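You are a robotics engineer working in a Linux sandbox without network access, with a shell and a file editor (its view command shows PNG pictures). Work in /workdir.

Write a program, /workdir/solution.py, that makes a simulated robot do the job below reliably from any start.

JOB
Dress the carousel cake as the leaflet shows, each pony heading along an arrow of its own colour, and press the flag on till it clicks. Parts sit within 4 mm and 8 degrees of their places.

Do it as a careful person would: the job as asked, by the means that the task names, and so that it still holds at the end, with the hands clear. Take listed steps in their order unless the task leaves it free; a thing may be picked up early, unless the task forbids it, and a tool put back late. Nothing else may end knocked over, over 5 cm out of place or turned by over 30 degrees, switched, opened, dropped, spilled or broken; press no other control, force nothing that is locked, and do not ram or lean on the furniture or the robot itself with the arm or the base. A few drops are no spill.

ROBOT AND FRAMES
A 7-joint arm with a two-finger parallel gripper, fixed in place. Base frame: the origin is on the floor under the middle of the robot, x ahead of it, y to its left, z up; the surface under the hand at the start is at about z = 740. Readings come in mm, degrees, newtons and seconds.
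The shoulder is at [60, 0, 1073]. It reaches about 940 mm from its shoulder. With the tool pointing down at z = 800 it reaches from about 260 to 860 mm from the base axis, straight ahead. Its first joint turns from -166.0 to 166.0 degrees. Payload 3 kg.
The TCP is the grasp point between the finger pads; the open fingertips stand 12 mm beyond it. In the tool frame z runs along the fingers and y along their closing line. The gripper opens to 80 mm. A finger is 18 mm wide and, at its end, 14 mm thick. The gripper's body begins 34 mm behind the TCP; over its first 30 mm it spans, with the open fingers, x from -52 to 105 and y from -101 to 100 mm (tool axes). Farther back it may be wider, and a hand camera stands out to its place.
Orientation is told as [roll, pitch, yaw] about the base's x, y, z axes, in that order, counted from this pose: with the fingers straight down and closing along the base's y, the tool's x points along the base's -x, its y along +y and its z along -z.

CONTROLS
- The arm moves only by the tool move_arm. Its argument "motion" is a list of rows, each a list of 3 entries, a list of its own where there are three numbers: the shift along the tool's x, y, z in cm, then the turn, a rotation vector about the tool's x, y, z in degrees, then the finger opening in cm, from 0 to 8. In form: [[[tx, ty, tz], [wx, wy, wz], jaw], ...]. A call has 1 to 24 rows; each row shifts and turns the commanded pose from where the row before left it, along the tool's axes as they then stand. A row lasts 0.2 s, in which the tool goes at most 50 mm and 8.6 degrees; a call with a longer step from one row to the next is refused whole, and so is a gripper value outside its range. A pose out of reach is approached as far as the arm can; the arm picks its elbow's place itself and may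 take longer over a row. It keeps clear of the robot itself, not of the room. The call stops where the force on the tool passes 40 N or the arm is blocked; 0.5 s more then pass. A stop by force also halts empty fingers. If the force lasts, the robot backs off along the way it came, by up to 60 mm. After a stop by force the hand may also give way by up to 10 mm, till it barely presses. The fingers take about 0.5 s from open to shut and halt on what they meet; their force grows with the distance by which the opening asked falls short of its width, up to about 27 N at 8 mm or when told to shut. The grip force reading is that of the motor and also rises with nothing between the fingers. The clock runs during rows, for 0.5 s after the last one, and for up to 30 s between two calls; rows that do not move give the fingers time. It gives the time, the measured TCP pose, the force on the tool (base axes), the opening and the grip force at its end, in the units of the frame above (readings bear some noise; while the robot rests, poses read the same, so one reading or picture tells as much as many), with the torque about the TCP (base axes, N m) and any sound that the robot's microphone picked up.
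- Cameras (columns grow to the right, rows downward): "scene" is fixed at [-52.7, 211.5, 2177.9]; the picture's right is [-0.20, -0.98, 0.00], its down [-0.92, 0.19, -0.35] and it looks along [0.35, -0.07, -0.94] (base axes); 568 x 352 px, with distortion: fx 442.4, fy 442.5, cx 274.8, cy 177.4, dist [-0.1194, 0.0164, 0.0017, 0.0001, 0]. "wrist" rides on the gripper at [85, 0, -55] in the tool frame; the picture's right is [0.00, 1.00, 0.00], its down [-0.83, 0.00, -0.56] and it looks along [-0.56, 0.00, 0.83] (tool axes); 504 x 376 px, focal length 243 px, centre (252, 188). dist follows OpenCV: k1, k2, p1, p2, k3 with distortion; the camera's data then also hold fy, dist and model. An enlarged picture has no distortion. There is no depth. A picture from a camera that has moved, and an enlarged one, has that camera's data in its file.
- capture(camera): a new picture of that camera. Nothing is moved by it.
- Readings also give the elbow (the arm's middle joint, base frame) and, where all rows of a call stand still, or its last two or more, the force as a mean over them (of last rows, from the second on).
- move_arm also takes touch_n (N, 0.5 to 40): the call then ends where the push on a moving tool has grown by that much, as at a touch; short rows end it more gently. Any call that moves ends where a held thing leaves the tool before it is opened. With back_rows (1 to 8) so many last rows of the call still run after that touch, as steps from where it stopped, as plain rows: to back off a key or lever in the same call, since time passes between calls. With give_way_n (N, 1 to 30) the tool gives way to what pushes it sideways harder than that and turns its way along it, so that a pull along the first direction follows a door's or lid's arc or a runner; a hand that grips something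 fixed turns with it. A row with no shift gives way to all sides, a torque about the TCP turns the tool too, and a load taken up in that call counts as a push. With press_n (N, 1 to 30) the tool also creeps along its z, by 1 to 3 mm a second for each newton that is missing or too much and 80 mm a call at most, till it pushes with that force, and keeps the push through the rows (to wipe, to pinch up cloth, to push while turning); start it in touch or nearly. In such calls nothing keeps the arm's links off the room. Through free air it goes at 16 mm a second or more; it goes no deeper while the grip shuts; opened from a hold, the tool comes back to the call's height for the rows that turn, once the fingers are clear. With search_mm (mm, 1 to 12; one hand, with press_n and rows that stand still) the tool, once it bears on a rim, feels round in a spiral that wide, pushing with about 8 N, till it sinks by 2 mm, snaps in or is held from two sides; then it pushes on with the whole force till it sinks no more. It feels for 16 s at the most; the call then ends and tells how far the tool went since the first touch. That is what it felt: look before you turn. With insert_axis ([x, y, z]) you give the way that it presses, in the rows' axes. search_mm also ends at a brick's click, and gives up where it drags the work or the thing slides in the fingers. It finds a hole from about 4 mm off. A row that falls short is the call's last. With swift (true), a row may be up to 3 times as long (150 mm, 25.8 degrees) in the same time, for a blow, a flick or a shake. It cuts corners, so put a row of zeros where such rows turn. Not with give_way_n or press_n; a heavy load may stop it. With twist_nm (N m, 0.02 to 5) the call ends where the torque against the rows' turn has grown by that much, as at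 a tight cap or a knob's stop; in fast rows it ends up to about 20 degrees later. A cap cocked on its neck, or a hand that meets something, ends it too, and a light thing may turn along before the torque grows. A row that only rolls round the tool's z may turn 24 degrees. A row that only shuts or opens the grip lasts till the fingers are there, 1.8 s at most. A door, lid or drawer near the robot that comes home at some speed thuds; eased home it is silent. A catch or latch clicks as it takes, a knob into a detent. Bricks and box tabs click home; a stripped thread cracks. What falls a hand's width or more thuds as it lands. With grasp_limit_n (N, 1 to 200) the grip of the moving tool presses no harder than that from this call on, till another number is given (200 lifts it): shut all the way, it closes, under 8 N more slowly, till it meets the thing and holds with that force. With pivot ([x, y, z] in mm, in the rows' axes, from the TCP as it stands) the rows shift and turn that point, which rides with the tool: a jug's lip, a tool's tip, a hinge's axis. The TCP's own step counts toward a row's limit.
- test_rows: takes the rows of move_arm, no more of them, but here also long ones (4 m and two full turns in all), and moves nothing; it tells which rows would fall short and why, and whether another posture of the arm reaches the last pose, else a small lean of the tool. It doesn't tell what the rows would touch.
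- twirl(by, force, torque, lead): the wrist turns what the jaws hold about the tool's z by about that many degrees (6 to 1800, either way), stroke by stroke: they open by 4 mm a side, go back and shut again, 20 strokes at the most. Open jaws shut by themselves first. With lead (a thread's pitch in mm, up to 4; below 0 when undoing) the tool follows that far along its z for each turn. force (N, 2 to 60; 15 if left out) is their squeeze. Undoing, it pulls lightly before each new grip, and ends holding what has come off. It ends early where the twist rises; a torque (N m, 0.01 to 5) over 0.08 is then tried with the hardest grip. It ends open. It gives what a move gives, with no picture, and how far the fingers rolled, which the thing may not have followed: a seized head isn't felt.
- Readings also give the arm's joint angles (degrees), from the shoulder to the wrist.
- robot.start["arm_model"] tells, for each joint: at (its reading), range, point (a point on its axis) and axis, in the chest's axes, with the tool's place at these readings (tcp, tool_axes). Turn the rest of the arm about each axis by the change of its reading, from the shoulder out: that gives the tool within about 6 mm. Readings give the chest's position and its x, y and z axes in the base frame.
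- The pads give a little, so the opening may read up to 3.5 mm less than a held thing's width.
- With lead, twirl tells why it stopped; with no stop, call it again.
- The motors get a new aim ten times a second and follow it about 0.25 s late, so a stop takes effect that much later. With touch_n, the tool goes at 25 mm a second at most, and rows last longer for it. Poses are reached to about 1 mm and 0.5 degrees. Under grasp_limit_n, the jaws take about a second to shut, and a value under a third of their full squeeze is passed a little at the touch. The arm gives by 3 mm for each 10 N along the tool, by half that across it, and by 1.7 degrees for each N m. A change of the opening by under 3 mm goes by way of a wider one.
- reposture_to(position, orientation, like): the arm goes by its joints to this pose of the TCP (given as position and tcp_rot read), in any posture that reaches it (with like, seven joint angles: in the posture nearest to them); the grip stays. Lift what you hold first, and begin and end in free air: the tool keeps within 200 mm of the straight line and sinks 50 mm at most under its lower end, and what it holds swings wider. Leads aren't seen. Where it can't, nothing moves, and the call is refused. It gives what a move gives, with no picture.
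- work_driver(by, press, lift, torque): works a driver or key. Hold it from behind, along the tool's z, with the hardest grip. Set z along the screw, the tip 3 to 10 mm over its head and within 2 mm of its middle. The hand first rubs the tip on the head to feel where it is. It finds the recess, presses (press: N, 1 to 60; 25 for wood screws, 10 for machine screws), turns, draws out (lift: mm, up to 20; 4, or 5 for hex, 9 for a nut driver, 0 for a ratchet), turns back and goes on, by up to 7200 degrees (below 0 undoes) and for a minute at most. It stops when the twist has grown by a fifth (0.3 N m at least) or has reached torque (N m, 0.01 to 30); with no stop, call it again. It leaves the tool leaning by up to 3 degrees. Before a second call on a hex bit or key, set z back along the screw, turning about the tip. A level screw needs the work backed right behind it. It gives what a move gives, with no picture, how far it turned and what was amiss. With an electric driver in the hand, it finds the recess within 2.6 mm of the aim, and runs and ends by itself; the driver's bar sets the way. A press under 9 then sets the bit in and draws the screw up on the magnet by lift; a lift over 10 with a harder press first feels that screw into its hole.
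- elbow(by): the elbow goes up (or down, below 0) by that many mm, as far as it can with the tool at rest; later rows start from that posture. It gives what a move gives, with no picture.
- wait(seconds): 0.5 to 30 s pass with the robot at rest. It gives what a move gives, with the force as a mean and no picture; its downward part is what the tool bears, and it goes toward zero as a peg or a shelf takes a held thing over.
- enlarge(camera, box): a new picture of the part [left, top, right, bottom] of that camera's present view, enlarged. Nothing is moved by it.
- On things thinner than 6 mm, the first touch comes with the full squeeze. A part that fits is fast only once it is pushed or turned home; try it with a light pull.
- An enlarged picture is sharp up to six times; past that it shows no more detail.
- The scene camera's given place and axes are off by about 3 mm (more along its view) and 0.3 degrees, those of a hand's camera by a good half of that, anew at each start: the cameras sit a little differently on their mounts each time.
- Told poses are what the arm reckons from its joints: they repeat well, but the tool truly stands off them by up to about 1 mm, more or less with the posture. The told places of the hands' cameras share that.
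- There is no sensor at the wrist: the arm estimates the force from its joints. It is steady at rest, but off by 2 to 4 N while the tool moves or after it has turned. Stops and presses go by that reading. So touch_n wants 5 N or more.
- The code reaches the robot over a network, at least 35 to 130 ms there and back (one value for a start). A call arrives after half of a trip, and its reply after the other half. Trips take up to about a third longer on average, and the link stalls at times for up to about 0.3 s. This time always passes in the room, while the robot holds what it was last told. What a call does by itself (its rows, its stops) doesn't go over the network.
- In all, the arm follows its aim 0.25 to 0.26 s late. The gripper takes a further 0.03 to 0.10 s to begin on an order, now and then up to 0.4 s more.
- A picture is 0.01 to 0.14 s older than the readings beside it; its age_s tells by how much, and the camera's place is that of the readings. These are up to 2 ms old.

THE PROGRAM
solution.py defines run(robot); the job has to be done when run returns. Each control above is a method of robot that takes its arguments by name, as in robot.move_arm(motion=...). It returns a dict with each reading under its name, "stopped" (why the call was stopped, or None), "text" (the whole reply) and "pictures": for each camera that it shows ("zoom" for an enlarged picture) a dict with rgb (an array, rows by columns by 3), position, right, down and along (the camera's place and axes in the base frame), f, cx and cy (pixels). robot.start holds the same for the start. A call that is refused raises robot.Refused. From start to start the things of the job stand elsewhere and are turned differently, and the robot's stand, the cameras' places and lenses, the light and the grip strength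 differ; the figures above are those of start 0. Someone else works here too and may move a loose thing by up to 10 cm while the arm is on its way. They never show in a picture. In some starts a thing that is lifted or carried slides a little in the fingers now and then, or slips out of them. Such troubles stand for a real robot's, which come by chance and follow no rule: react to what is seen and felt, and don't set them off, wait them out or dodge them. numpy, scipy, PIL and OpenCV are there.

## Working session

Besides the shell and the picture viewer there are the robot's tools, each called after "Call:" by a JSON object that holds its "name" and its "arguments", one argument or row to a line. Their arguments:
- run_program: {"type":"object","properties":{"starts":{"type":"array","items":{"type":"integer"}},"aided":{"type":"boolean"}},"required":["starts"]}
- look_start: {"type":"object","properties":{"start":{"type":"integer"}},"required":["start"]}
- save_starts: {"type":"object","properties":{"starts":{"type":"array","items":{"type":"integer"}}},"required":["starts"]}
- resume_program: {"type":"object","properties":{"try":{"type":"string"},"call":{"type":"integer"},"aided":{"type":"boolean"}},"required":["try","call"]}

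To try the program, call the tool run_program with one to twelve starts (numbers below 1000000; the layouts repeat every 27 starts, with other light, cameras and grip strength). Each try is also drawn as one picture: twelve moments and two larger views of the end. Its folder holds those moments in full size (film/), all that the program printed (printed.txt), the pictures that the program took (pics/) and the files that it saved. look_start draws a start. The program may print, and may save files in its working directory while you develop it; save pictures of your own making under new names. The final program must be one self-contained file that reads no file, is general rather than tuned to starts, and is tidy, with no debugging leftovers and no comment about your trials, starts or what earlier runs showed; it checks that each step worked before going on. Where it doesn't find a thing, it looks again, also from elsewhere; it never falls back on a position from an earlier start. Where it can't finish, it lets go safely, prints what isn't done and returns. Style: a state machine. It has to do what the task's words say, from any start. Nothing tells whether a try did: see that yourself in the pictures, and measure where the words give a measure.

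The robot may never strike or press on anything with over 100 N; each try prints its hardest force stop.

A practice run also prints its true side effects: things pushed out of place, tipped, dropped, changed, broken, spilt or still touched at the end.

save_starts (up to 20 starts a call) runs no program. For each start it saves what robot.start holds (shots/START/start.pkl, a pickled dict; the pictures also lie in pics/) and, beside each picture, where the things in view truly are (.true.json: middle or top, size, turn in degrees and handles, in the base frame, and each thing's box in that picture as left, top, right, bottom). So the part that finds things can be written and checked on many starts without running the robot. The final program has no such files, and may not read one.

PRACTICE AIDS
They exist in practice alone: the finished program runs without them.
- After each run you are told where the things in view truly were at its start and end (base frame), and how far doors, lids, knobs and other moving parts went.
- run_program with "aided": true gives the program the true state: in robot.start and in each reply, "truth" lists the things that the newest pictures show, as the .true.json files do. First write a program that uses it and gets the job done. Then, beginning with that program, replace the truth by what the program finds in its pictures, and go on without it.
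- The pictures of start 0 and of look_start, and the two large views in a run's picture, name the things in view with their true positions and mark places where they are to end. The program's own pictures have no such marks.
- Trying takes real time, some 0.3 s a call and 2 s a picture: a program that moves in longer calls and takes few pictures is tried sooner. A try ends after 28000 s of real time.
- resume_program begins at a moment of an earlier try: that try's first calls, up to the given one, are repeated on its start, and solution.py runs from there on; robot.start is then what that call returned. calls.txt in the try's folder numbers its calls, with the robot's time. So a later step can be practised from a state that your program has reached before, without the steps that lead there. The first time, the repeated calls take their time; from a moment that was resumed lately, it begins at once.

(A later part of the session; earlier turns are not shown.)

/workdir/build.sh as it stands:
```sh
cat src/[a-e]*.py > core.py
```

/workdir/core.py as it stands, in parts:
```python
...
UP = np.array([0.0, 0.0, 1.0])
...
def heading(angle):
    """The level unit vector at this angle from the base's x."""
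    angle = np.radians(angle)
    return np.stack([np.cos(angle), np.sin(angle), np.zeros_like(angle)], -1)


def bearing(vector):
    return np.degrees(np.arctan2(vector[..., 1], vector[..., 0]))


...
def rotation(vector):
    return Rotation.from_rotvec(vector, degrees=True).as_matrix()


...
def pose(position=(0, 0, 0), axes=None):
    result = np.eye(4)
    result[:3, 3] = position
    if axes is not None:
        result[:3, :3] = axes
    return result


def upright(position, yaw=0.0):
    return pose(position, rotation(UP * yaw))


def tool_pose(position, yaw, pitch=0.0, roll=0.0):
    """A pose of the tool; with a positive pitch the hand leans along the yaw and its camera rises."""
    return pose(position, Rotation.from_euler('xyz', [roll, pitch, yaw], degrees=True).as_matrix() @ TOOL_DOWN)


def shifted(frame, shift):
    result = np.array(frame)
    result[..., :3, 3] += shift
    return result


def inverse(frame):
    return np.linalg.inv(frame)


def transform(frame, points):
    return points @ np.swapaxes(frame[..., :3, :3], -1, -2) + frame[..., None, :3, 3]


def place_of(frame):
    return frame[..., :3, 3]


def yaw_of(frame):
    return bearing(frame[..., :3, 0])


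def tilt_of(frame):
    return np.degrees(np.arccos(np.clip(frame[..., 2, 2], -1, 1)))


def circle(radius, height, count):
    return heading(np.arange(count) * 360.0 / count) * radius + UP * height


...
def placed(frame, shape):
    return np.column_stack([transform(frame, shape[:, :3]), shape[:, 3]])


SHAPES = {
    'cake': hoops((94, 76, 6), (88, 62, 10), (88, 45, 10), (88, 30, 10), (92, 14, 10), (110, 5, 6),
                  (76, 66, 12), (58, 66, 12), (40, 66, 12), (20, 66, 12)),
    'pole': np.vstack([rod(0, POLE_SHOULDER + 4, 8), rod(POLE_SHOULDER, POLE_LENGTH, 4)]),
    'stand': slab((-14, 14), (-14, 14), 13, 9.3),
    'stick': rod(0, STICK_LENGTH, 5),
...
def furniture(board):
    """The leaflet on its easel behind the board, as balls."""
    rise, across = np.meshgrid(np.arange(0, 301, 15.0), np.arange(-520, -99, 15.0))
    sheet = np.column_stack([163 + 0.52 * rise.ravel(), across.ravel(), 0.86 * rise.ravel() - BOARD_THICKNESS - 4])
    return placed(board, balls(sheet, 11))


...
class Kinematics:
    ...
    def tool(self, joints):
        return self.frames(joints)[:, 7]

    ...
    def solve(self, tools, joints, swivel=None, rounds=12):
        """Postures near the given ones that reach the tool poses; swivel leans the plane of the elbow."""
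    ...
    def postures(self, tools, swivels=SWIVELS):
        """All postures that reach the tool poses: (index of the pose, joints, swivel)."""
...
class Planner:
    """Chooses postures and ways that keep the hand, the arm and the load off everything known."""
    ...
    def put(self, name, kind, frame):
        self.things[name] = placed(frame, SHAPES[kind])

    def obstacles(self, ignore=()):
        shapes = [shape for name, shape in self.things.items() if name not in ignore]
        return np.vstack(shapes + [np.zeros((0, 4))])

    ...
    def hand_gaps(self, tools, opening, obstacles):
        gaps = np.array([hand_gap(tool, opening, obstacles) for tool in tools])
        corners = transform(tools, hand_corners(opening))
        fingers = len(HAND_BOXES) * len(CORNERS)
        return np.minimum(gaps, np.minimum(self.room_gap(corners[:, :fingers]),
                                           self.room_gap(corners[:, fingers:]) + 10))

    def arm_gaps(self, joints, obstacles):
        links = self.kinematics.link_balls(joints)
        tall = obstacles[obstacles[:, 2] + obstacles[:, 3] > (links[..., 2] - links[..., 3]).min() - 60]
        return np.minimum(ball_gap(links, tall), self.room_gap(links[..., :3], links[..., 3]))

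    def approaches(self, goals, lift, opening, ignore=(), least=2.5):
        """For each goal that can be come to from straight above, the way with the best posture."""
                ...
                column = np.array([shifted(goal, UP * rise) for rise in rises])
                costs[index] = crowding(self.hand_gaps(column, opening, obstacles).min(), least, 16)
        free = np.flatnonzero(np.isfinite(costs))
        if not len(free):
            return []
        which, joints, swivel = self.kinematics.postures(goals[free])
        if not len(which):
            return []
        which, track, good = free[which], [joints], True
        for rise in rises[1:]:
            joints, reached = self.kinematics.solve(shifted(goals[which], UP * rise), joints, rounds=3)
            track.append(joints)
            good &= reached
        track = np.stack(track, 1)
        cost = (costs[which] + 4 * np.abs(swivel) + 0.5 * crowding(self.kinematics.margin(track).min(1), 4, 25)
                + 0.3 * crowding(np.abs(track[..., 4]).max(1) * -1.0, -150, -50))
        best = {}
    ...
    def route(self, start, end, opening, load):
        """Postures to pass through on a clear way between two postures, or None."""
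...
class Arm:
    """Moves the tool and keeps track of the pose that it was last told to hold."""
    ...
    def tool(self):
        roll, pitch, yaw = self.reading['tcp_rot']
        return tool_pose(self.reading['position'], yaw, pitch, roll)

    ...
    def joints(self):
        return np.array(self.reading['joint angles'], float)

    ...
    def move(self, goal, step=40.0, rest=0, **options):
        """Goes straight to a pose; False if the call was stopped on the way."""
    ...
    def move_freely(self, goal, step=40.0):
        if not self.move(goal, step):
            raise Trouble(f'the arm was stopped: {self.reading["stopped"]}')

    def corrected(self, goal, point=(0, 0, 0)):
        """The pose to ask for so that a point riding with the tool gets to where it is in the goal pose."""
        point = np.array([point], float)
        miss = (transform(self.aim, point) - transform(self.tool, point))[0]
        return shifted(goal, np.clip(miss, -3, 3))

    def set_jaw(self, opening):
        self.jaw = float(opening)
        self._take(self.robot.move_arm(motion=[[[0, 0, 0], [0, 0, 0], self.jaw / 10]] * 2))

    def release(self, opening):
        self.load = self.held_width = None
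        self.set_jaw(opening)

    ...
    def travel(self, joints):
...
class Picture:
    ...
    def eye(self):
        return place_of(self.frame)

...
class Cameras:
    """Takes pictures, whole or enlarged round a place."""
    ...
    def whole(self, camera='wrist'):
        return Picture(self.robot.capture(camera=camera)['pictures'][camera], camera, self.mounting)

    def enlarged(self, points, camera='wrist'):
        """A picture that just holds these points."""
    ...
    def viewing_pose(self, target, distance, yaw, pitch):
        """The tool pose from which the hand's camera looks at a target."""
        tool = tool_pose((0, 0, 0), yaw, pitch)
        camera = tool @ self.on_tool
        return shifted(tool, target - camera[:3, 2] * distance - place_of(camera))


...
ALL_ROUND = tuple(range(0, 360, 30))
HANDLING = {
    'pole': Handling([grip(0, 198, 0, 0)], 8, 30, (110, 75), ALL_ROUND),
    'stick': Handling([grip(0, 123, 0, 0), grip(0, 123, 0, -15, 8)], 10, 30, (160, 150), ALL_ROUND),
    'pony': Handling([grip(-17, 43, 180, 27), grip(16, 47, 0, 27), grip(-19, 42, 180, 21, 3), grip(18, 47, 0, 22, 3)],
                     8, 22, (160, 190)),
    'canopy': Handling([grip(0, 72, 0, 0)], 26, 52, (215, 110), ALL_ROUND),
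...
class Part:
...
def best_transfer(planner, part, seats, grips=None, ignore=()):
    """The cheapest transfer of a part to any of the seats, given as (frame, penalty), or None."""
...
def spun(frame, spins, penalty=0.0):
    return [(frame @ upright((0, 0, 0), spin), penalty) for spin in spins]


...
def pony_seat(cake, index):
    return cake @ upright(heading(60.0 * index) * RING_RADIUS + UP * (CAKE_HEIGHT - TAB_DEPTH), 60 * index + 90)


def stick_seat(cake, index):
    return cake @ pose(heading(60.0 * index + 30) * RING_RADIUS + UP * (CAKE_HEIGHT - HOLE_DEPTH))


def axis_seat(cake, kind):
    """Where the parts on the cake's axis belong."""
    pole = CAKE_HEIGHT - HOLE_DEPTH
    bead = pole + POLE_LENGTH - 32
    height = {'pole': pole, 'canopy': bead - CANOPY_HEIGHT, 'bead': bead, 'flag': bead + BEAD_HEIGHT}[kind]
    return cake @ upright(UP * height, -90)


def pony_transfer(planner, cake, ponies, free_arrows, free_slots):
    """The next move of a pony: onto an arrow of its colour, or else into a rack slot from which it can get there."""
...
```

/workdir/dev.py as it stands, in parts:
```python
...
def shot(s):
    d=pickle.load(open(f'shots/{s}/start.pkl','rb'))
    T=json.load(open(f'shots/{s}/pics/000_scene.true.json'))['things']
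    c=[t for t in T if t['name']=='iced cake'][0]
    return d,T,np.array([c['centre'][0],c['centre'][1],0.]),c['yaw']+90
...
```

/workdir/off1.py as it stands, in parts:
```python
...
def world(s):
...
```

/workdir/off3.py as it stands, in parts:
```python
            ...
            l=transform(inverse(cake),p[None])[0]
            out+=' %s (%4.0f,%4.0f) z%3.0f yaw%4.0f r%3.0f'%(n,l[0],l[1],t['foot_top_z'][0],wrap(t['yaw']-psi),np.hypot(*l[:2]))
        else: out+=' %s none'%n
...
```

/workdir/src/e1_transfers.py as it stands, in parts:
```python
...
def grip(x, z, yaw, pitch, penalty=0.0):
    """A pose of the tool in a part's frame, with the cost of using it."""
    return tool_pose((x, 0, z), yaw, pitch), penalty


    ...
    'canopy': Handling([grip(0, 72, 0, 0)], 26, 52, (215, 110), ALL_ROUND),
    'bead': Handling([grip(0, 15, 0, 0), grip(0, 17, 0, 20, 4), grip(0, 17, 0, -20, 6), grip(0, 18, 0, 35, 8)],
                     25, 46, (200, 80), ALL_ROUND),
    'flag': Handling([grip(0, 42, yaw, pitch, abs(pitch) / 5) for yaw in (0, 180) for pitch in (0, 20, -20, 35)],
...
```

```bash
cd /workdir; cat > off5.py <<'E'
from off1 import *
import sys
for s in map(int,sys.argv[1:]):
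    t0=time.time()
    pl,cake,P,psi=world(s)
    parts=[Part(k,''.join(c for c in k if c.isalpha()),f,n.split()[0]) for k,(f,n) in P.items()]
    K=pl.kinematics; q=np.array(shot(s)[0]['joint angles']); q=K.solve(shifted(K.tool(q),UP*100),q[None])[0][0]
    out=[]
    of=lambda k:[p for p in parts if p.kind==k]
    def do(t):
        global q
        if t is None: out.append('NONE'); return
        p=t.part; h=HANDLING[p.kind]
        r1=pl.route(q,t.pick.hover,h.opening,None); del pl.things[p.name]
        r2=pl.route(t.pick.hover,t.place.hover,h.width,placed(inverse(t.grip),SHAPES[p.kind]))
        q=t.place.hover; p.frame=t.seat; pl.put(p.name,p.kind,t.seat)
        ob=pl.obstacles([p.name])
        out.append('%s:%.0f/%s%s tilt%.0f hand %.0f arm %.0f J%s'%(p.kind[:2],t.cost,r1 and len(r1),r2 and len(r2),180-tilt_of(t.grip),pl.hand_gaps(t.pick.tools,h.opening,ob).min(),pl.arm_gaps(t.pick.joints,ob).min(),np.round(t.pick.joints[0]).astype(int)))
    pl.put('stand','stand',of('pole')[0].frame)
    pole=of('pole')[0].name
    pl.put(pole,'pole',axis_seat(cake,'pole'))
    for i,p in enumerate(of('pony')): pl.put(p.name,'pony',pony_seat(cake,i))
    for i,p in enumerate(of('stick')): pl.put(p.name,'stick',stick_seat(cake,i))
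    do(best_transfer(pl,of('canopy')[0],spun(axis_seat(cake,'canopy'),range(0,360,60)),ignore=[pole]))
    do(best_transfer(pl,of('bead')[0],spun(axis_seat(cake,'bead'),ALL_ROUND)))
    print(s,' '.join(out),'%.0fs'%(time.time()-t0),flush=True)
E
export OMP_NUM_THREADS=1 OPENBLAS_NUM_THREADS=1; (python3 off5.py $(seq 0 2 26) > /tmp/o1 2>&1 & python3 off5.py $(seq 1 2 25) > /tmp/o2 2>&1; wait); cat /tmp/o1 /tmp/o2 | sort -n
```

```text
0 ca:1/12 tilt0 hand 50 arm 137 J[-33  11   0 151   0  19  71] be:6/11 tilt20 hand 13 arm 41 J[-15  16   0 153  45  26  23] 2s
1 ca:1/12 tilt0 hand 50 arm 122 J[-18  19   0 135   0  25 -48] be:20/11 tilt20 hand 7 arm 11 J[  13   51    0   88   15   58 -151] 2s
2 ca:2/12 tilt0 hand 50 arm 181 J[  -9    5    0  160    0   15 -134] be:5/11 tilt0 hand 13 arm 70 J[ 19  15   0 163   0   1 -53] 2s
3 ca:2/12 tilt0 hand 50 arm 137 J[-27   6   0 158   0  16  51] be:8/22 tilt0 hand 7 arm 50 J[-54  37  42 134 -57  29  56] 3s
4 ca:1/12 tilt0 hand 50 arm 173 J[-85  38   0 101   0  41  45] be:10/11 tilt20 hand 13 arm 28 J[ -42   65    0   59    3   75 -173] 2s
5 ca:1/12 tilt0 hand 50 arm 183 J[-21  14   0 145   0  21  19] be:6/11 tilt20 hand 13 arm 59 J[  2  15   0 155   0  30   0] 3s
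6 ca:1/12 tilt0 hand 50 arm 163 J[ -20   12    0  148    0   20 -135] be:15/11 tilt35 hand 13 arm 49 J[-34  18  39 159  84  23  14] 1s
7 ca:1/12 tilt0 hand 50 arm 157 J[ -26   15    0  143    0   22 -131] be:8/11 tilt20 hand 13 arm 63 J[-14  11   0 163  10  26   3] 2s
8 ca:1/12 tilt0 hand 50 arm 173 J[ -21   10    0  152    0   18 -125] be:7/11 tilt20 hand 13 arm 67 J[  2  13   0 158  -7  28  -3] 2s
9 ca:1/12 tilt0 hand 50 arm 102 J[ 24  24   0 127   0  29  38] be:1/11 tilt0 hand 13 arm 59 J[  25   21    0  150    0    9 -123] 2s
10 ca:1/12 tilt0 hand 50 arm 161 J[ 17  25   0 126   0  29  53] be:14/11 tilt20 hand 13 arm 15 J[ 70  70 -25  55  37  78  25] 2s
11 ca:1/12 tilt0 hand 50 arm 114 J[ -32   23    0  128    0   28 -148] be:2/11 tilt0 hand 13 arm 47 J[-18  19   0 154   0   7 -99] 3s
12 ca:1/12 tilt0 hand 50 arm 124 J[ 29  27   0 121   0  31  74] be:1/11 tilt0 hand 13 arm 99 J[  30   21    0  149    0   10 -112] 2s
13 ca:1/12 tilt0 hand 50 arm 157 J[  10   12    0  148    0   20 -180] be:3/11 tilt0 hand 13 arm 42 J[ -2  26  27 144 -44  17 -17] 3s
14 ca:1/12 tilt0 hand 50 arm 182 J[-35  27   0 122   0  31 -35] be:11/22 tilt20 hand 13 arm 52 J[-72  51  51 129 -45  25 -61] 2s
15 ca:1/12 tilt0 hand 50 arm 162 J[  22   23    0  129    0   28 -116] be:11/22 tilt20 hand 11 arm 57 J[-19  49  53 134 -43  28 -74] 2s
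16 ca:1/12 tilt0 hand 50 arm 151 J[  8  22   0 130   0  27  51] be:6/11 tilt20 hand 13 arm 34 J[58 47  0 94  5 59 10] 2s
17 ca:1/12 tilt0 hand 50 arm 115 J[ 20  18   0 137   0  24  35] be:7/11 tilt20 hand 13 arm 51 J[ 26  13   0 159  -7  28  -3] 2s
18 ca:1/12 tilt0 hand 50 arm 130 J[ 33  26   0 124   0  30  78] be:2/11 tilt0 hand 13 arm 90 J[  46   20    0  151    0    9 -107] 2s
19 ca:1/12 tilt0 hand 50 arm 155 J[  26   28    0  119    0   32 -161] NONE 1s
20 ca:1/12 tilt0 hand 50 arm 137 J[-25  11   0 150   0  19 -21] NONE 1s
21 ca:1/12 tilt0 hand 50 arm 183 J[  16   30    0  116    0   34 -149] be:11/22 tilt20 hand 13 arm 35 J[ -11   53   49  112  -34   52 -121] 2s
22 ca:1/12 tilt0 hand 50 arm 122 J[ -18   19    0  135    0   25 -168] be:5/11 tilt0 hand 13 arm 99 J[ -14   15    0  163    0    1 -100] 2s
23 ca:1/12 tilt0 hand 50 arm 183 J[  19   36    0  105    0   39 -133] be:3/11 tilt0 hand 13 arm 43 J[ 12  31  23 132 -32  22 -75] 2s
24 ca:1/22 tilt0 hand 50 arm 125 J[ 30  33   0 110   0  36  15] be:2/11 tilt0 hand 13 arm 55 J[ 17  32  22 130 -31  23 -50] 3s
25 ca:1/12 tilt0 hand 50 arm 156 J[-36  12   0 148   0  20 -94] be:12/22 tilt20 hand 13 arm 56 J[-87  44  59 151 -52  33 -92] 3s
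26 ca:1/12 tilt0 hand 50 arm 157 J[ -24   12    0  148    0   20 -144] be:3/11 tilt0 hand 13 arm 63 J[-41  25  28 147 -48  16 -43] 2s
```

```bash
cd /workdir; python3 - <<'E'
import re
s=open('src/e1_transfers.py').read()
s=s.replace("""[grip(0, 15, 0, 0), grip(0, 17, 0, 20, 4), grip(0, 17, 0, -20, 6), grip(0, 18, 0, 35, 8)],
                     25, 46, (200, 80), ALL_ROUND)""","""[grip(0, 15, 0, 0)] + [grip(0, 17, 0, pitch, abs(pitch) / 6) for pitch in (15, -15, 30, -30, 45)],
                     25, 44, (120, 80), tuple(range(0, 360, 15)))""")
open('src/e1_transfers.py','w').write(s)
E
bash build.sh; export OMP_NUM_THREADS=1 OPENBLAS_NUM_THREADS=1; (python3 off5.py 0 4 6 10 14 20 > /tmp/o1 2>&1 & python3 off5.py 1 3 15 19 21 25 > /tmp/o2 2>&1; wait); cat /tmp/o1 /tmp/o2 | sort -n | cut -c1-3,60-
```

```text
0 c71] be:7/22 tilt30 hand 12 arm 54 J[-19  20   0 144  23  44  12] 4s
1 c48] be:16/22 tilt30 hand 5 arm 24 J[ 18  60   0  69  -8  80 -12] 2s
3 c51] be:6/22 tilt15 hand 11 arm 58 J[-14  28   0 137 -76   2  83] 2s
4 c45] be:9/12 tilt30 hand 9 arm 45 J[-36  67   0  57 -21  79 -37] 2s
6 c  20 -135] be:12/22 tilt45 hand 11 arm 61 J[  0  18   0 154  71  47  10] 3s
10  53] be:10/11 tilt15 hand 13 arm 16 J[  60   66    0   58   -1   71 -183] 2s
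14 -35] be:7/22 tilt15 hand 13 arm 43 J[-70  50  52 127 -47  33 -72] 2s
15    28 -116] be:9/22 tilt15 hand 10 arm 57 J[-19  49  53 133 -52  30 -66] 2s
19    32 -161] NONE 1s
20 -21] NONE 1s
21    34 -149] be:8/32 tilt15 hand 13 arm 31 J[ -12   52   50  115  -40   49 -116] 3s
25 -94] be:9/22 tilt15 hand 12 arm 44 J[-75  32  50 156 -45  16 -81] 4s
```

```bash
cd /workdir; cat > off6.py <<'E'
from off1 import *
for s in (19,20):
    pl,cake,P,psi=world(s)
    parts=[Part(k,''.join(c for c in k if c.isalpha()),f,n.split()[0]) for k,(f,n) in P.items()]
    of=lambda k:[p for p in parts if p.kind==k]
    b=of('bead')[0]; K=pl.kinematics
    pl.put('stand','stand',of('pole')[0].frame)
    def test(tag):
        print(s,tag)
        ob=pl.obstacles([b.name]); rows=[]
        for pitch in (0,15,-15,30,-30,45):
            for yaw in range(0,360,15):
                g=tool_pose(place_of(b.frame)+UP*17,psi+yaw,pitch)
                hg=pl.hand_gaps(np.array([shifted(g,UP*r) for r in (0,10,20,40,80,120)]),44,ob).min()
                i,j,sw=K.postures(g[None])
                ag=pl.arm_gaps(j,ob).max() if len(j) else -99
                rows.append((min(hg*3,ag),pitch,yaw,hg,ag))
        for r in sorted(rows)[::-1][:4]: print('   ',np.round(r))
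    test('start')
    pl.put(of('pole')[0].name,'pole',axis_seat(cake,'pole'))
    test('pole')
    for i,p in enumerate(of('pony')): pl.put(p.name,'pony',pony_seat(cake,i))
    for i,p in enumerate(of('stick')): pl.put(p.name,'stick',stick_seat(cake,i))
    test('sticks')
    pl.put(of('canopy')[0].name,'canopy',axis_seat(cake,'canopy'))
    test('canopy')
E
python3 off6.py
```

```text
19 start
    [-7. 15. 15. -2. -7.]
    [-16.  15.   0.   0. -16.]
    [-25.  15. 345.  -5. -25.]
    [-31.  15. 330. -10. -30.]
19 pole
    [14.  0.  0.  5. 59.]
    [ 2.  0. 15.  1. 59.]
    [ 1. 15.  0.  0. 42.]
    [ -0. -15.   0.  -0.  64.]
19 sticks
    [6. 0. 0. 5. 6.]
    [ 2.  0. 15.  1.  6.]
    [ 1. 15.  0.  0. 33.]
    [ -0. -15.   0.  -0.  32.]
19 canopy
    [ 1. 15.  0.  0.  9.]
    [-1. 15. 15. -0. -0.]
    [ -7.  30. 210.  -2.  54.]
    [ -7.  15. 210.  -2.   9.]
20 start
    [ 40.   0. 165.  13.  69.]
    [  9. -15. 165.   3.  29.]
    [  2.   0. 150.   1.  69.]
    [ 0. 45. 45.  0.  3.]
20 pole
    [ 18.   0. 165.  13.  18.]
    [  9. -15. 165.   3.  29.]
    [  2.   0. 150.   1.  18.]
    [ 0. 45. 45.  0.  3.]
20 sticks
    [  9. -15. 165.   3.  29.]
    [ 0. 45. 45.  0.  3.]
    [-2. 30. 45. -1. 39.]
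    [ -2. -30. 225.  -1.  38.]
20 canopy
    [  3. -15. 165.   3.   3.]
    [ 0. 45. 45.  0.  3.]
    [-2. 30. 45. -1. 25.]
    [ -2. -30. 225.  -1.  19.]
```

```bash
cd /workdir; df -h . | tail -1
cat > dev_log.py <<'E'


import pickle, time, traceback
class Logged:
    """Development wrapper: logs every call."""
    def __init__(self, robot):
        self._r, self.start, self.Refused = robot, robot.start, robot.Refused
        self.n, self.tag, self.log, self.truth, self.extra = 0, 'start', [], {}, {}
        self._keep('start', {}, robot.start)
    def _keep(self, name, kw, r):
        self.log.append(dict(n=self.n, tag=self.tag, call=name, kw=kw, extra=dict(self.extra), reply={k: v for k, v in r.items() if k not in ('pictures', 'text')}, notes=self.notes(r), cam=list(r.get('pictures') or {})))
    def notes(self, r):
        skip = ('t', 'position', 'tcp_rot', 'wrist_force', 'ft_torque', 'opening', 'finger_force', 'joint angles', 'elbow', 'chest position', 'chest axes', 'mean force')
        return [l[:110] for l in r['text'].split('\n') if l.split(':')[0] not in skip and not l.startswith('joints allow')]
    def __getattr__(self, name):
        def call(**kw):
            self.n += 1
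            r = getattr(self._r, name)(**kw)
            self._keep(name, kw, r); self.last = r
            if name in ('capture', 'enlarge'):
                print(f'  [{self.n}] pic {self.tag}')
            elif 'position' in r and (r.get('stopped') or self.notes(r) or VERBOSE):
                print(f"  [{self.n}] {name[:4]} {self.tag} t{r['t']} {r['position']} {r['tcp_rot']} F{r['wrist_force']} op{r['opening']} {self.notes(r) or ''}")
            return r
        return call
    def save(self):
        pickle.dump(self.log, open('log.pkl', 'wb'))
VERBOSE = True
E
cat > aided1.py <<'E'


KINDS = ('pony', 'stick', 'pole', 'canopy', 'bead', 'flag', 'cake')
def truth_frame(t):
    p = np.array([t['centre'][0], t['centre'][1], t['foot_top_z'][0]], float)
    if 'flag' in t['name']: p -= 15 * heading(float(t['yaw']))
    return upright(p, t['yaw'])
def kind_of(t): return [k for k in KINDS if k in t['name']][0]

class Job:
    def __init__(s, robot):
        s.r = robot; s.pl = Planner(robot.start); s.arm = Arm(robot, s.pl); s.cam = Cameras(robot, s.arm); s.parts = []
    def tag(s, t): s.r.tag = t
    def seen(s): return [t for t in s.r.last.get('truth', []) if any(k in t['name'] for k in KINDS)]
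    def note(s, T):
        for t in T:
            if not any(k in t['name'] for k in KINDS): continue
            k, f = kind_of(t), truth_frame(t)
            same = [p for p in s.parts if p.kind == k and (k not in ('pony', 'stick') or np.linalg.norm(place_of(p.frame) - place_of(f)) < 20)]
            if not same:
                same = [Part(f'{k}{len(s.parts)}', k, f, t['name'].split()[0])]; s.parts += same
            same[0].frame = f; s.pl.put(same[0].name, k, f)
    def of(s, k): return [p for p in s.parts if p.kind == k]
    def view(s, target, dist, yaw, pitch):
        opts = [(dy, dp) for dy in (0, 20, -20, 45, -45, 90, -90) for dp in (0, -15, 15, -30)]
        ways = s.pl.approaches([s.cam.viewing_pose(target, dist, yaw + dy, pitch + dp) for dy, dp in opts], 0, s.arm.jaw, least=25)
        if not ways: print('NO VIEW', s.r.tag); return False
        w = min(ways, key=lambda w: w.cost + abs(opts[w.index][0]) / 4 + abs(opts[w.index][1]) / 3)
        s.arm.travel(w.hover); return True
    def near(s, kind, f):
        T = [t for t in s.seen() if kind in t['name']]
        if not T: return None
        return min(T, key=lambda t: np.linalg.norm(place_of(truth_frame(t)) - place_of(f)))
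    def shot(s, tag, part, frame, extra=None, margin=12):
        s.tag(f'{part.name}:{tag}'); sh = placed(frame, SHAPES[part.kind])
        pts = np.vstack([sh[:, :3] + d * (sh[:, 3:] + margin) for d in np.vstack([np.eye(3), -np.eye(3)])] + ([] if extra is None else [extra]))
        s.r.extra = dict(part=part.name, kind=part.kind, colour=part.colour, frame=frame, cake=s.cake)
        s.cam.enlarged(pts); t = s.near(part.kind, frame)
        if t is None: print('   not in view'); return None
        mid = transform(frame, np.array([[15. if part.kind == 'flag' else 0, 0, t['size'][2] / 2]]))[0]
        d = (np.array(t['centre']) - mid)
        print('   truth', t['centre'], 'yaw', t['yaw'], 'tilt', t['tilt'], t['foot_top_z'], 'off(tool axes)', np.round(d @ s.arm.tool[:3, :3], 1), 'OFF!' if np.linalg.norm(d) > 2.6 or t['tilt'] > 1 else '')
        return t
    def do(s, tr):
        arm, p = s.arm, tr.part; h = HANDLING[p.kind]
        print(f'== {p.name} {p.colour} cost {tr.cost:.1f}', np.round(place_of(p.frame)), '->', np.round(place_of(tr.seat)), 'grip', np.round(place_of(tr.grip)), round(180 - tilt_of(tr.grip)))
        s.tag(p.name + ':go'); arm.set_jaw(h.opening); arm.travel(tr.pick.hover)
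        goal = tr.pick.goal
        arm.move_freely(shifted(goal, UP * 45))
        t = s.shot('pre', p, p.frame)
        if t is None or np.linalg.norm(place_of(truth_frame(t)) - place_of(p.frame)) > 3:
            print('MOVED!'); arm.move_freely(tr.pick.tools[-1]); s.tag(p.name + ':moved'); s.cam.whole(); t = s.near(p.kind, p.frame)
            if t is None: s.cam.whole('scene'); t = s.near(p.kind, p.frame)
            print(t); p.frame = truth_frame(t); s.pl.put(p.name, p.kind, p.frame); return False
        s.tag(p.name + ':grasp'); arm.move_freely(arm.corrected(shifted(goal, UP * 12))); arm.move_freely(arm.corrected(goal), 10)
        print('   miss', np.round(place_of(arm.tool) - place_of(goal), 1))
        arm.set_jaw(0); arm.held_width = h.width
        held = inverse(arm.tool) @ p.frame; held[1, 3] = 0; held[:3, :3] = inverse(tr.grip)[:3, :3] @ rotation(UP * 0)
        del s.pl.things[p.name]; arm.load = placed(held, SHAPES[p.kind])
        s.shot('shut', p, arm.tool @ held)
        s.tag(p.name + ':lift'); arm.move_freely(shifted(arm.aim, UP * 30), 10); arm.move_freely(tr.pick.tools[-1])
        s.shot('lifted', p, arm.tool @ held)
        s.tag(p.name + ':carry'); arm.travel(tr.place.hover)
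        goal = tr.seat @ inverse(held); tip = place_of(held)
        depth = {'pony': 14, 'stick': 26, 'pole': 26, 'canopy': 60, 'bead': 32, 'flag': 12}[p.kind]
        s.shot('hover', p, arm.tool @ held)
        s.tag(p.name + ':down'); arm.move_freely(arm.corrected(shifted(goal, UP * (depth + 14)), tip))
        print('   miss', np.round(transform(arm.tool, tip[None])[0] - place_of(tr.seat), 1))
        t = s.shot('above', p, arm.tool @ held, transform(tr.seat, circle(35, depth, 8)))
        if t is not None:
            mid = transform(arm.tool @ held, np.array([[15. if p.kind == 'flag' else 0, 0, t['size'][2] / 2]]))[0]
            d = np.array(t['centre']) - mid
            if np.linalg.norm(d) > 2.0:
                s.tag(p.name + ':slid'); s.cam.enlarged(transform(arm.tool, circle(60, 30, 8)), 'scene')
                held[:3, 3] += d @ arm.tool[:3, :3]; goal = tr.seat @ inverse(held); tip = place_of(held)
        s.tag(p.name + ':insert'); arm.move_freely(arm.corrected(shifted(goal, UP * (depth + 3)), tip), 6)
        print('   miss', np.round(transform(arm.tool, tip[None])[0] - place_of(tr.seat), 1))
        arm.move(arm.corrected(shifted(goal, UP * (-3 if p.kind == 'flag' else 0.5)), tip), 3, touch_n=12)
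        short = arm.tool[2, 3] - goal[2, 3]; print('   miss', np.round(transform(arm.tool, tip[None])[0] - place_of(tr.seat), 1))
        if short > 3:
            print('SHORT', short); s.shot('short', p, arm.tool @ held, transform(tr.seat, circle(35, depth, 8)))
            s.tag(p.name + ':search')
            arm.move(arm.aim, rest=1, press_n=10, search_mm=5, insert_axis=(-UP @ arm.aim[:3, :3]).tolist()); arm.aim = arm.tool
            print('   miss', np.round(transform(arm.tool, tip[None])[0] - place_of(tr.seat), 1))
        s.tag(p.name + ':release'); arm.release(h.opening)
        p.frame = tr.seat; s.pl.put(p.name, p.kind, tr.seat)
        arm.move_freely(shifted(arm.aim, UP * 45), 15); s.shot('placed', p, tr.seat, margin=25)
        s.tag(p.name + ':away'); arm.move_freely(tr.place.tools[-1])
        return True
    def attempt(s, make):
        for _ in range(3):
            tr = make()
            if tr is None: print('NO TRANSFER'); return None
            try:
                if s.do(tr): return tr
            except Dropped:
                print('DROPPED', s.r.tag, s.arm.reading['text']); p = tr.part
                s.r.wait(seconds=1.5); s.tag(p.name + ':dropped'); s.cam.whole(); s.cam.whole('scene'); print([t for t in s.seen() if p.kind in t['name']])
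                s.arm.release(80); s.arm.move_freely(shifted(s.arm.aim, UP * max(0, 1090 - s.arm.aim[2, 3])))
                s.cam.whole(); print([t for t in s.seen() if p.kind in t['name']])
                return tr
    def run(s):
        arm, pl = s.arm, s.pl
        s.note(s.r.start['truth'])
        arm.move_freely(shifted(arm.aim, UP * max(0, 1150 - arm.aim[2, 3])))
        f = s.of('cake')[0].frame; psi = yaw_of(f) + 90; s.cake = cake = upright(place_of(f), psi)
        s.tag('lookout'); az = np.clip(np.round((bearing(place_of(f)) - 10) / 45) * 45 + 10, -35, 55)
        s.view(heading(az) * 520 + UP * 830, 470, az, 34); s.cam.whole()
        pl.board = cake @ pose((-3, 0, 0)); pl.things['leaflet'] = furniture(pl.board)
        at = lambda x, y, z: transform(cake, np.array([[x, y, z]], float))[0]
        for i, (dy, pitch) in enumerate(((-80, 5), (0, 34), (80, 5))):
            s.tag(f'cake{i}')
            if s.view(at(0, 0, 78), 330, psi + dy, pitch): s.cam.enlarged(transform(cake, circle(100, 78, 12))); s.cam.whole()
        for i, (y, dy, pitch) in enumerate(((280, 0, 0), (300, 25, 20), (-250, -25, 20), (-270, 0, 0))):
            s.tag(f'side{i}')
            if s.view(at(0, y, 40), 370, psi + dy, pitch):
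                s.cam.whole(); s.note(s.seen())
                s.cam.enlarged(np.array([at(x, y + b, z) for x in (-110, 110) for b in (-135, 135) for z in (0, 100)])); s.note(s.seen())
        print([(p.name, np.round(place_of(p.frame)).tolist()) for p in s.parts])
        pole = s.of('pole')[0]; pl.put('stand', 'stand', upright(place_of(pole.frame), psi))
        s.attempt(lambda: best_transfer(pl, pole, spun(axis_seat(cake, 'pole'), ALL_ROUND)))
        pon, arrows, slots = s.of('pony'), list(range(6)), []
        while pon:
            was = {p: p.frame for p in pon}
            t = s.attempt(lambda: pony_transfer(pl, cake, pon, arrows, slots))
            if t is None: break
            slots.append(was[t.part]); hit = [i for i in arrows if np.allclose(pony_seat(cake, i), t.seat)]
            if hit: arrows.remove(hit[0])
            else: slots = [f for f in slots if np.linalg.norm(place_of(f) - place_of(t.seat)) > 5]
            if hit or t.part.frame is not t.seat: pon.remove(t.part)
        for i, p in enumerate(s.of('stick')):
            s.attempt(lambda: best_transfer(pl, p, spun(stick_seat(cake, i), ALL_ROUND)))
        for k in ('canopy', 'bead', 'flag'):
            if not s.of(k): print('NO', k); continue
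            s.attempt(lambda: best_transfer(pl, s.of(k)[0], spun(axis_seat(cake, k), {'canopy': range(0, 360, 60), 'bead': ALL_ROUND, 'flag': [0]}[k]), ignore=[pole.name]))
        s.tag('end'); s.cam.whole()

def run(robot):
    r = Logged(robot)
    try: Job(r).run()
    except Exception: traceback.print_exc()
    r.save()
E
bash build.sh; cat core.py dev_log.py aided1.py > solution.py; python3 -c "import solution"
```

```text
/dev/vda        252G  1.5G   80G   2% /
```

Call:
{"name": "run_program", "arguments": {
  "starts": [2],
  "aided": true
}}

```text
start 2: the program ran to its end; ended at 1 s after 1 calls; force stops 0; side effects: none; picture: runs/011_start2/film.png
truly, at the start (base frame, mm): iced cake middle [415.0, 325.0, 791.0], turned -90.0 degrees; pink pony biscuit middle [330.0, 710.0, 782.0], turned -90.0 degrees; blue pony biscuit middle [410.0, 623.0, 782.0], turned -90.0 degrees; yellow pony biscuit middle [490.0, 710.0, 782.0], turned 90.0 degrees; pink pony biscuit middle [490.0, 623.0, 782.0], turned 90.0 degrees; blue pony biscuit middle [410.0, 710.0, 782.0], turned -90.0 degrees; yellow pony biscuit middle [330.0, 623.0, 782.0], turned -90.0 degrees; candy stick middle [330.0, 550.0, 819.0], turned -90.0 degrees; candy stick middle [410.0, 550.0, 819.0], turned -90.0 degrees; candy stick middle [490.0, 550.0, 819.0], turned -90.0 degrees; candy stick middle [330.0, 495.0, 819.0], turned -90.0 degrees; candy stick middle [410.0, 495.0, 819.0], turned -90.0 degrees; candy stick middle [490.0, 495.0, 819.0], turned -90.0 degrees; centre pole middle [502.0, 143.0, 863.0], turned -90.0 degrees; striped canopy middle [432.0, -56.0, 788.0], turned 65.0 degrees; wooden bead middle [384.0, 112.0, 762.0], turned -108.0 degrees
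truly, at the end (base frame, mm): iced cake middle [415.0, 325.0, 791.0], turned -90.0 degrees; pink pony biscuit middle [330.0, 710.0, 782.0], turned -90.0 degrees; blue pony biscuit middle [410.0, 623.0, 782.0], turned -90.0 degrees; yellow pony biscuit middle [490.0, 710.0, 782.0], turned 90.0 degrees; pink pony biscuit middle [490.0, 623.0, 782.0], turned 90.0 degrees; blue pony biscuit middle [410.0, 710.0, 782.0], turned -90.0 degrees; yellow pony biscuit middle [330.0, 623.0, 782.0], turned -90.0 degrees; candy stick middle [330.0, 550.0, 819.0], turned -90.0 degrees; candy stick middle [410.0, 550.0, 819.0], turned -90.0 degrees; candy stick middle [490.0, 550.0, 819.0], turned -90.0 degrees; candy stick middle [330.0, 495.0, 819.0], turned -90.0 degrees; candy stick middle [410.0, 495.0, 819.0], turned -90.0 degrees; candy stick middle [490.0, 495.0, 819.0], turned -90.0 degrees; centre pole middle [502.0, 143.0, 863.0], turned -90.0 degrees; striped canopy middle [432.0, -56.0, 788.0], turned 65.0 degrees; wooden bead middle [384.0, 112.0, 762.0], turned -108.0 degrees
  [1] move start t1.4 [259.5, 464.1, 1149.8] [0.0, -0.1, 0.1] F[-1.8, -0.2, -5.8] op80.0 
Traceback (most recent call last):
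  File "solution.py", line 921, in run
    try: Job(r).run()
         ~~~~~~~~~~^^
  File "solution.py", line 889, in run
    s.view(heading(az) * 520 + UP * 830, 470, az, 34); s.cam.whole()
    ~~~~~~^^^^^^^^^^^^^^^^^^^^^^^^^^^^^^^^^^^^^^^^^^^
  File "solution.py", line 807, in view
    ways = s.pl.approaches([s.cam.viewing_pose(target, dist, yaw + dy, pitch + dp) for dy, dp in opts], 0, s.arm.jaw, least=25)
  File "solution.py", line 392, in approaches
    if good[row] and cost[row] < (best[index].cost if index in best else np.inf):
       ~~~~^^^^^
TypeError: 'bool' object is not subscriptable
```

```bash
cd /workdir; sed -i 's/which, track, good = free\[which\], \[joints\], True/which, track, good = free[which], [joints], np.ones(len(which), bool)/' src/b_planning.py; bash build.sh; cat core.py dev_log.py aided1.py > solution.py
```

```text
(no output)
```

Call:
{"name": "run_program", "arguments": {
  "starts": [2],
  "aided": true
}}

```text
start 2: the program ran to its end; ended at 552 s after 496 calls; force stops 0; side effects: none; picture: runs/012_start2/film.png
truly, at the start (base frame, mm): iced cake middle [415.0, 325.0, 791.0], turned -90.0 degrees; pink pony biscuit middle [330.0, 710.0, 782.0], turned -90.0 degrees; blue pony biscuit middle [410.0, 623.0, 782.0], turned -90.0 degrees; yellow pony biscuit middle [490.0, 710.0, 782.0], turned 90.0 degrees; pink pony biscuit middle [490.0, 623.0, 782.0], turned 90.0 degrees; blue pony biscuit middle [410.0, 710.0, 782.0], turned -90.0 degrees; yellow pony biscuit middle [330.0, 623.0, 782.0], turned -90.0 degrees; candy stick middle [330.0, 550.0, 819.0], turned -90.0 degrees; candy stick middle [410.0, 550.0, 819.0], turned -90.0 degrees; candy stick middle [490.0, 550.0, 819.0], turned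 -90.0 degrees; candy stick middle [330.0, 495.0, 819.0], turned -90.0 degrees; candy stick middle [410.0, 495.0, 819.0], turned -90.0 degrees; candy stick middle [490.0, 495.0, 819.0], turned -90.0 degrees; centre pole middle [502.0, 143.0, 863.0], turned -90.0 degrees; striped canopy middle [432.0, -56.0, 788.0], turned 65.0 degrees; wooden bead middle [384.0, 112.0, 762.0], turned -108.0 degrees
truly, at the end (base frame, mm): iced cake middle [415.0, 325.0, 791.0], turned -90.0 degrees; pink pony biscuit middle [450.0, 264.0, 846.0], turned 30.0 degrees; blue pony biscuit middle [345.0, 325.0, 846.0], turned -90.0 degrees; yellow pony biscuit middle [381.0, 264.0, 846.0], turned -30.0 degrees; candy stick middle [354.0, 290.0, 871.0], turned -90.0 degrees; candy stick middle [415.0, 255.0, 871.0], turned -90.0 degrees; striped canopy middle [415.0, 325.0, 958.0], turned 90.0 degrees; wooden bead middle [414.0, 326.0, 1004.0], turned -66.0 degrees; pennant flag middle [415.0, 310.0, 1049.0], turned -90.0 degrees; cake parts board middle [412.0, 325.0, 758.0], turned -90.0 degrees
nd (1 is at the shoulder); short']
  [474] move flag16:grasp t527.2 [287.0, 183.4, 808.8] [0.2, 0.0, 94.1] F[0.6, -1.0, -0.7] op26.4 ['out of reach, approached as far as the arm can: row 1 (row 1: joint 4 at its end (1 is at the shoulder); short']
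   miss [ 0.  -0.6 14.8]
  [475] move flag16:grasp t528.4 [287.0, 183.4, 808.8] [0.2, 0.0, 94.1] F[0.7, -0.6, -0.4] op2.9 
  [476] pic flag16:shut
   truth [288.0, 169.0, 786.0] yaw -86.0 tilt 0 [752.0, 820.0] off(tool axes) [-0. -0.  0.] 
  [477] move flag16:lift t530.1 [287.0, 183.3, 839.0] [0.2, -0.1, 94.1] F[0.8, -0.8, -4.2] op2.9 
  [478] move flag16:lift t531.7 [286.5, 182.5, 1011.0] [0.2, 0.1, 94.1] F[0.5, 0.4, -3.3] op2.9 
  [479] pic flag16:lifted
   not in view
  [480] repo flag16:carry t534.5 [316.3, 186.7, 1143.2] [-0.9, 1.6, 91.9] F[1.6, -0.1, -1.3] op2.9 
  [481] repo flag16:carry t535.8 [286.6, 182.5, 1280.0] [0.4, 0.1, 94.1] F[0.8, -2.3, -1.9] op2.9 
  [482] repo flag16:carry t537.6 [329.5, 283.7, 1135.4] [26.5, 7.0, 103.4] F[0.0, -0.2, -0.1] op2.9 
  [483] repo flag16:carry t539.5 [353.6, 322.0, 1041.4] [31.0, 18.9, 102.9] F[0.9, 0.1, -1.5] op2.9 
  [484] repo flag16:carry t541.3 [399.7, 338.4, 1099.1] [16.0, 20.1, 93.9] F[-0.4, 0.2, -2.6] op2.9 
  [485] repo flag16:carry t543.2 [415.1, 324.8, 1279.8] [0.0, 0.1, 90.1] F[0.3, 0.2, -3.3] op2.9 
  [486] repo flag16:carry t544.6 [415.7, 324.9, 1126.1] [-0.1, 0.1, 90.1] F[0.0, -1.2, 0.9] op2.9 
  [487] pic flag16:hover
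   truth [416.0, 311.0, 1104.0] yaw -90.0 tilt 0 [1070.0, 1138.0] off(tool axes) [-0.6 -0.2 -0.7] 
  [488] move flag16:down t545.4 [414.0, 324.7, 1097.2] [0.0, 0.1, 90.1] F[0.1, -0.8, -1.2] op2.9 
   miss [-1.   0.2 26.4]
  [489] pic flag16:above
   truth [414.0, 310.0, 1075.0] yaw -90.0 tilt 0 [1041.0, 1109.0] off(tool axes) [ 0.2  0.  -0.6] 
  [490] move flag16:insert t546.4 [416.0, 324.7, 1085.8] [0.0, 0.1, 90.1] F[0.2, -0.4, 1.1] op2.9 
   miss [ 1.   0.2 15. ]
  [491] move flag16:insert t548.4 [415.0, 324.7, 1070.7] [-0.1, 0.0, 90.1] F[-1.2, -0.1, 5.8] op2.9 ['heard: snap']
   miss [ 0.1  0.3 -0.1]
  [492] move flag16:release t550.0 [415.0, 324.6, 1070.8] [0.0, 0.1, 90.1] F[-0.4, -0.7, -0.4] op25.8 
  [493] move flag16:release t551.1 [414.3, 324.2, 1112.6] [0.0, 0.1, 90.1] F[0.4, -0.7, -3.6] op25.8 
  [494] pic flag16:placed
   truth [415.0, 310.0, 1049.0] yaw -90.0 tilt 0 [1015.0, 1083.0] off(tool axes) [ 0.  0. -1.] 
  [495] move flag16:away t552.0 [415.5, 325.2, 1125.6] [0.0, 0.1, 90.1] F[1.1, 1.3, -2.5] op25.8 
  [496] pic end
```

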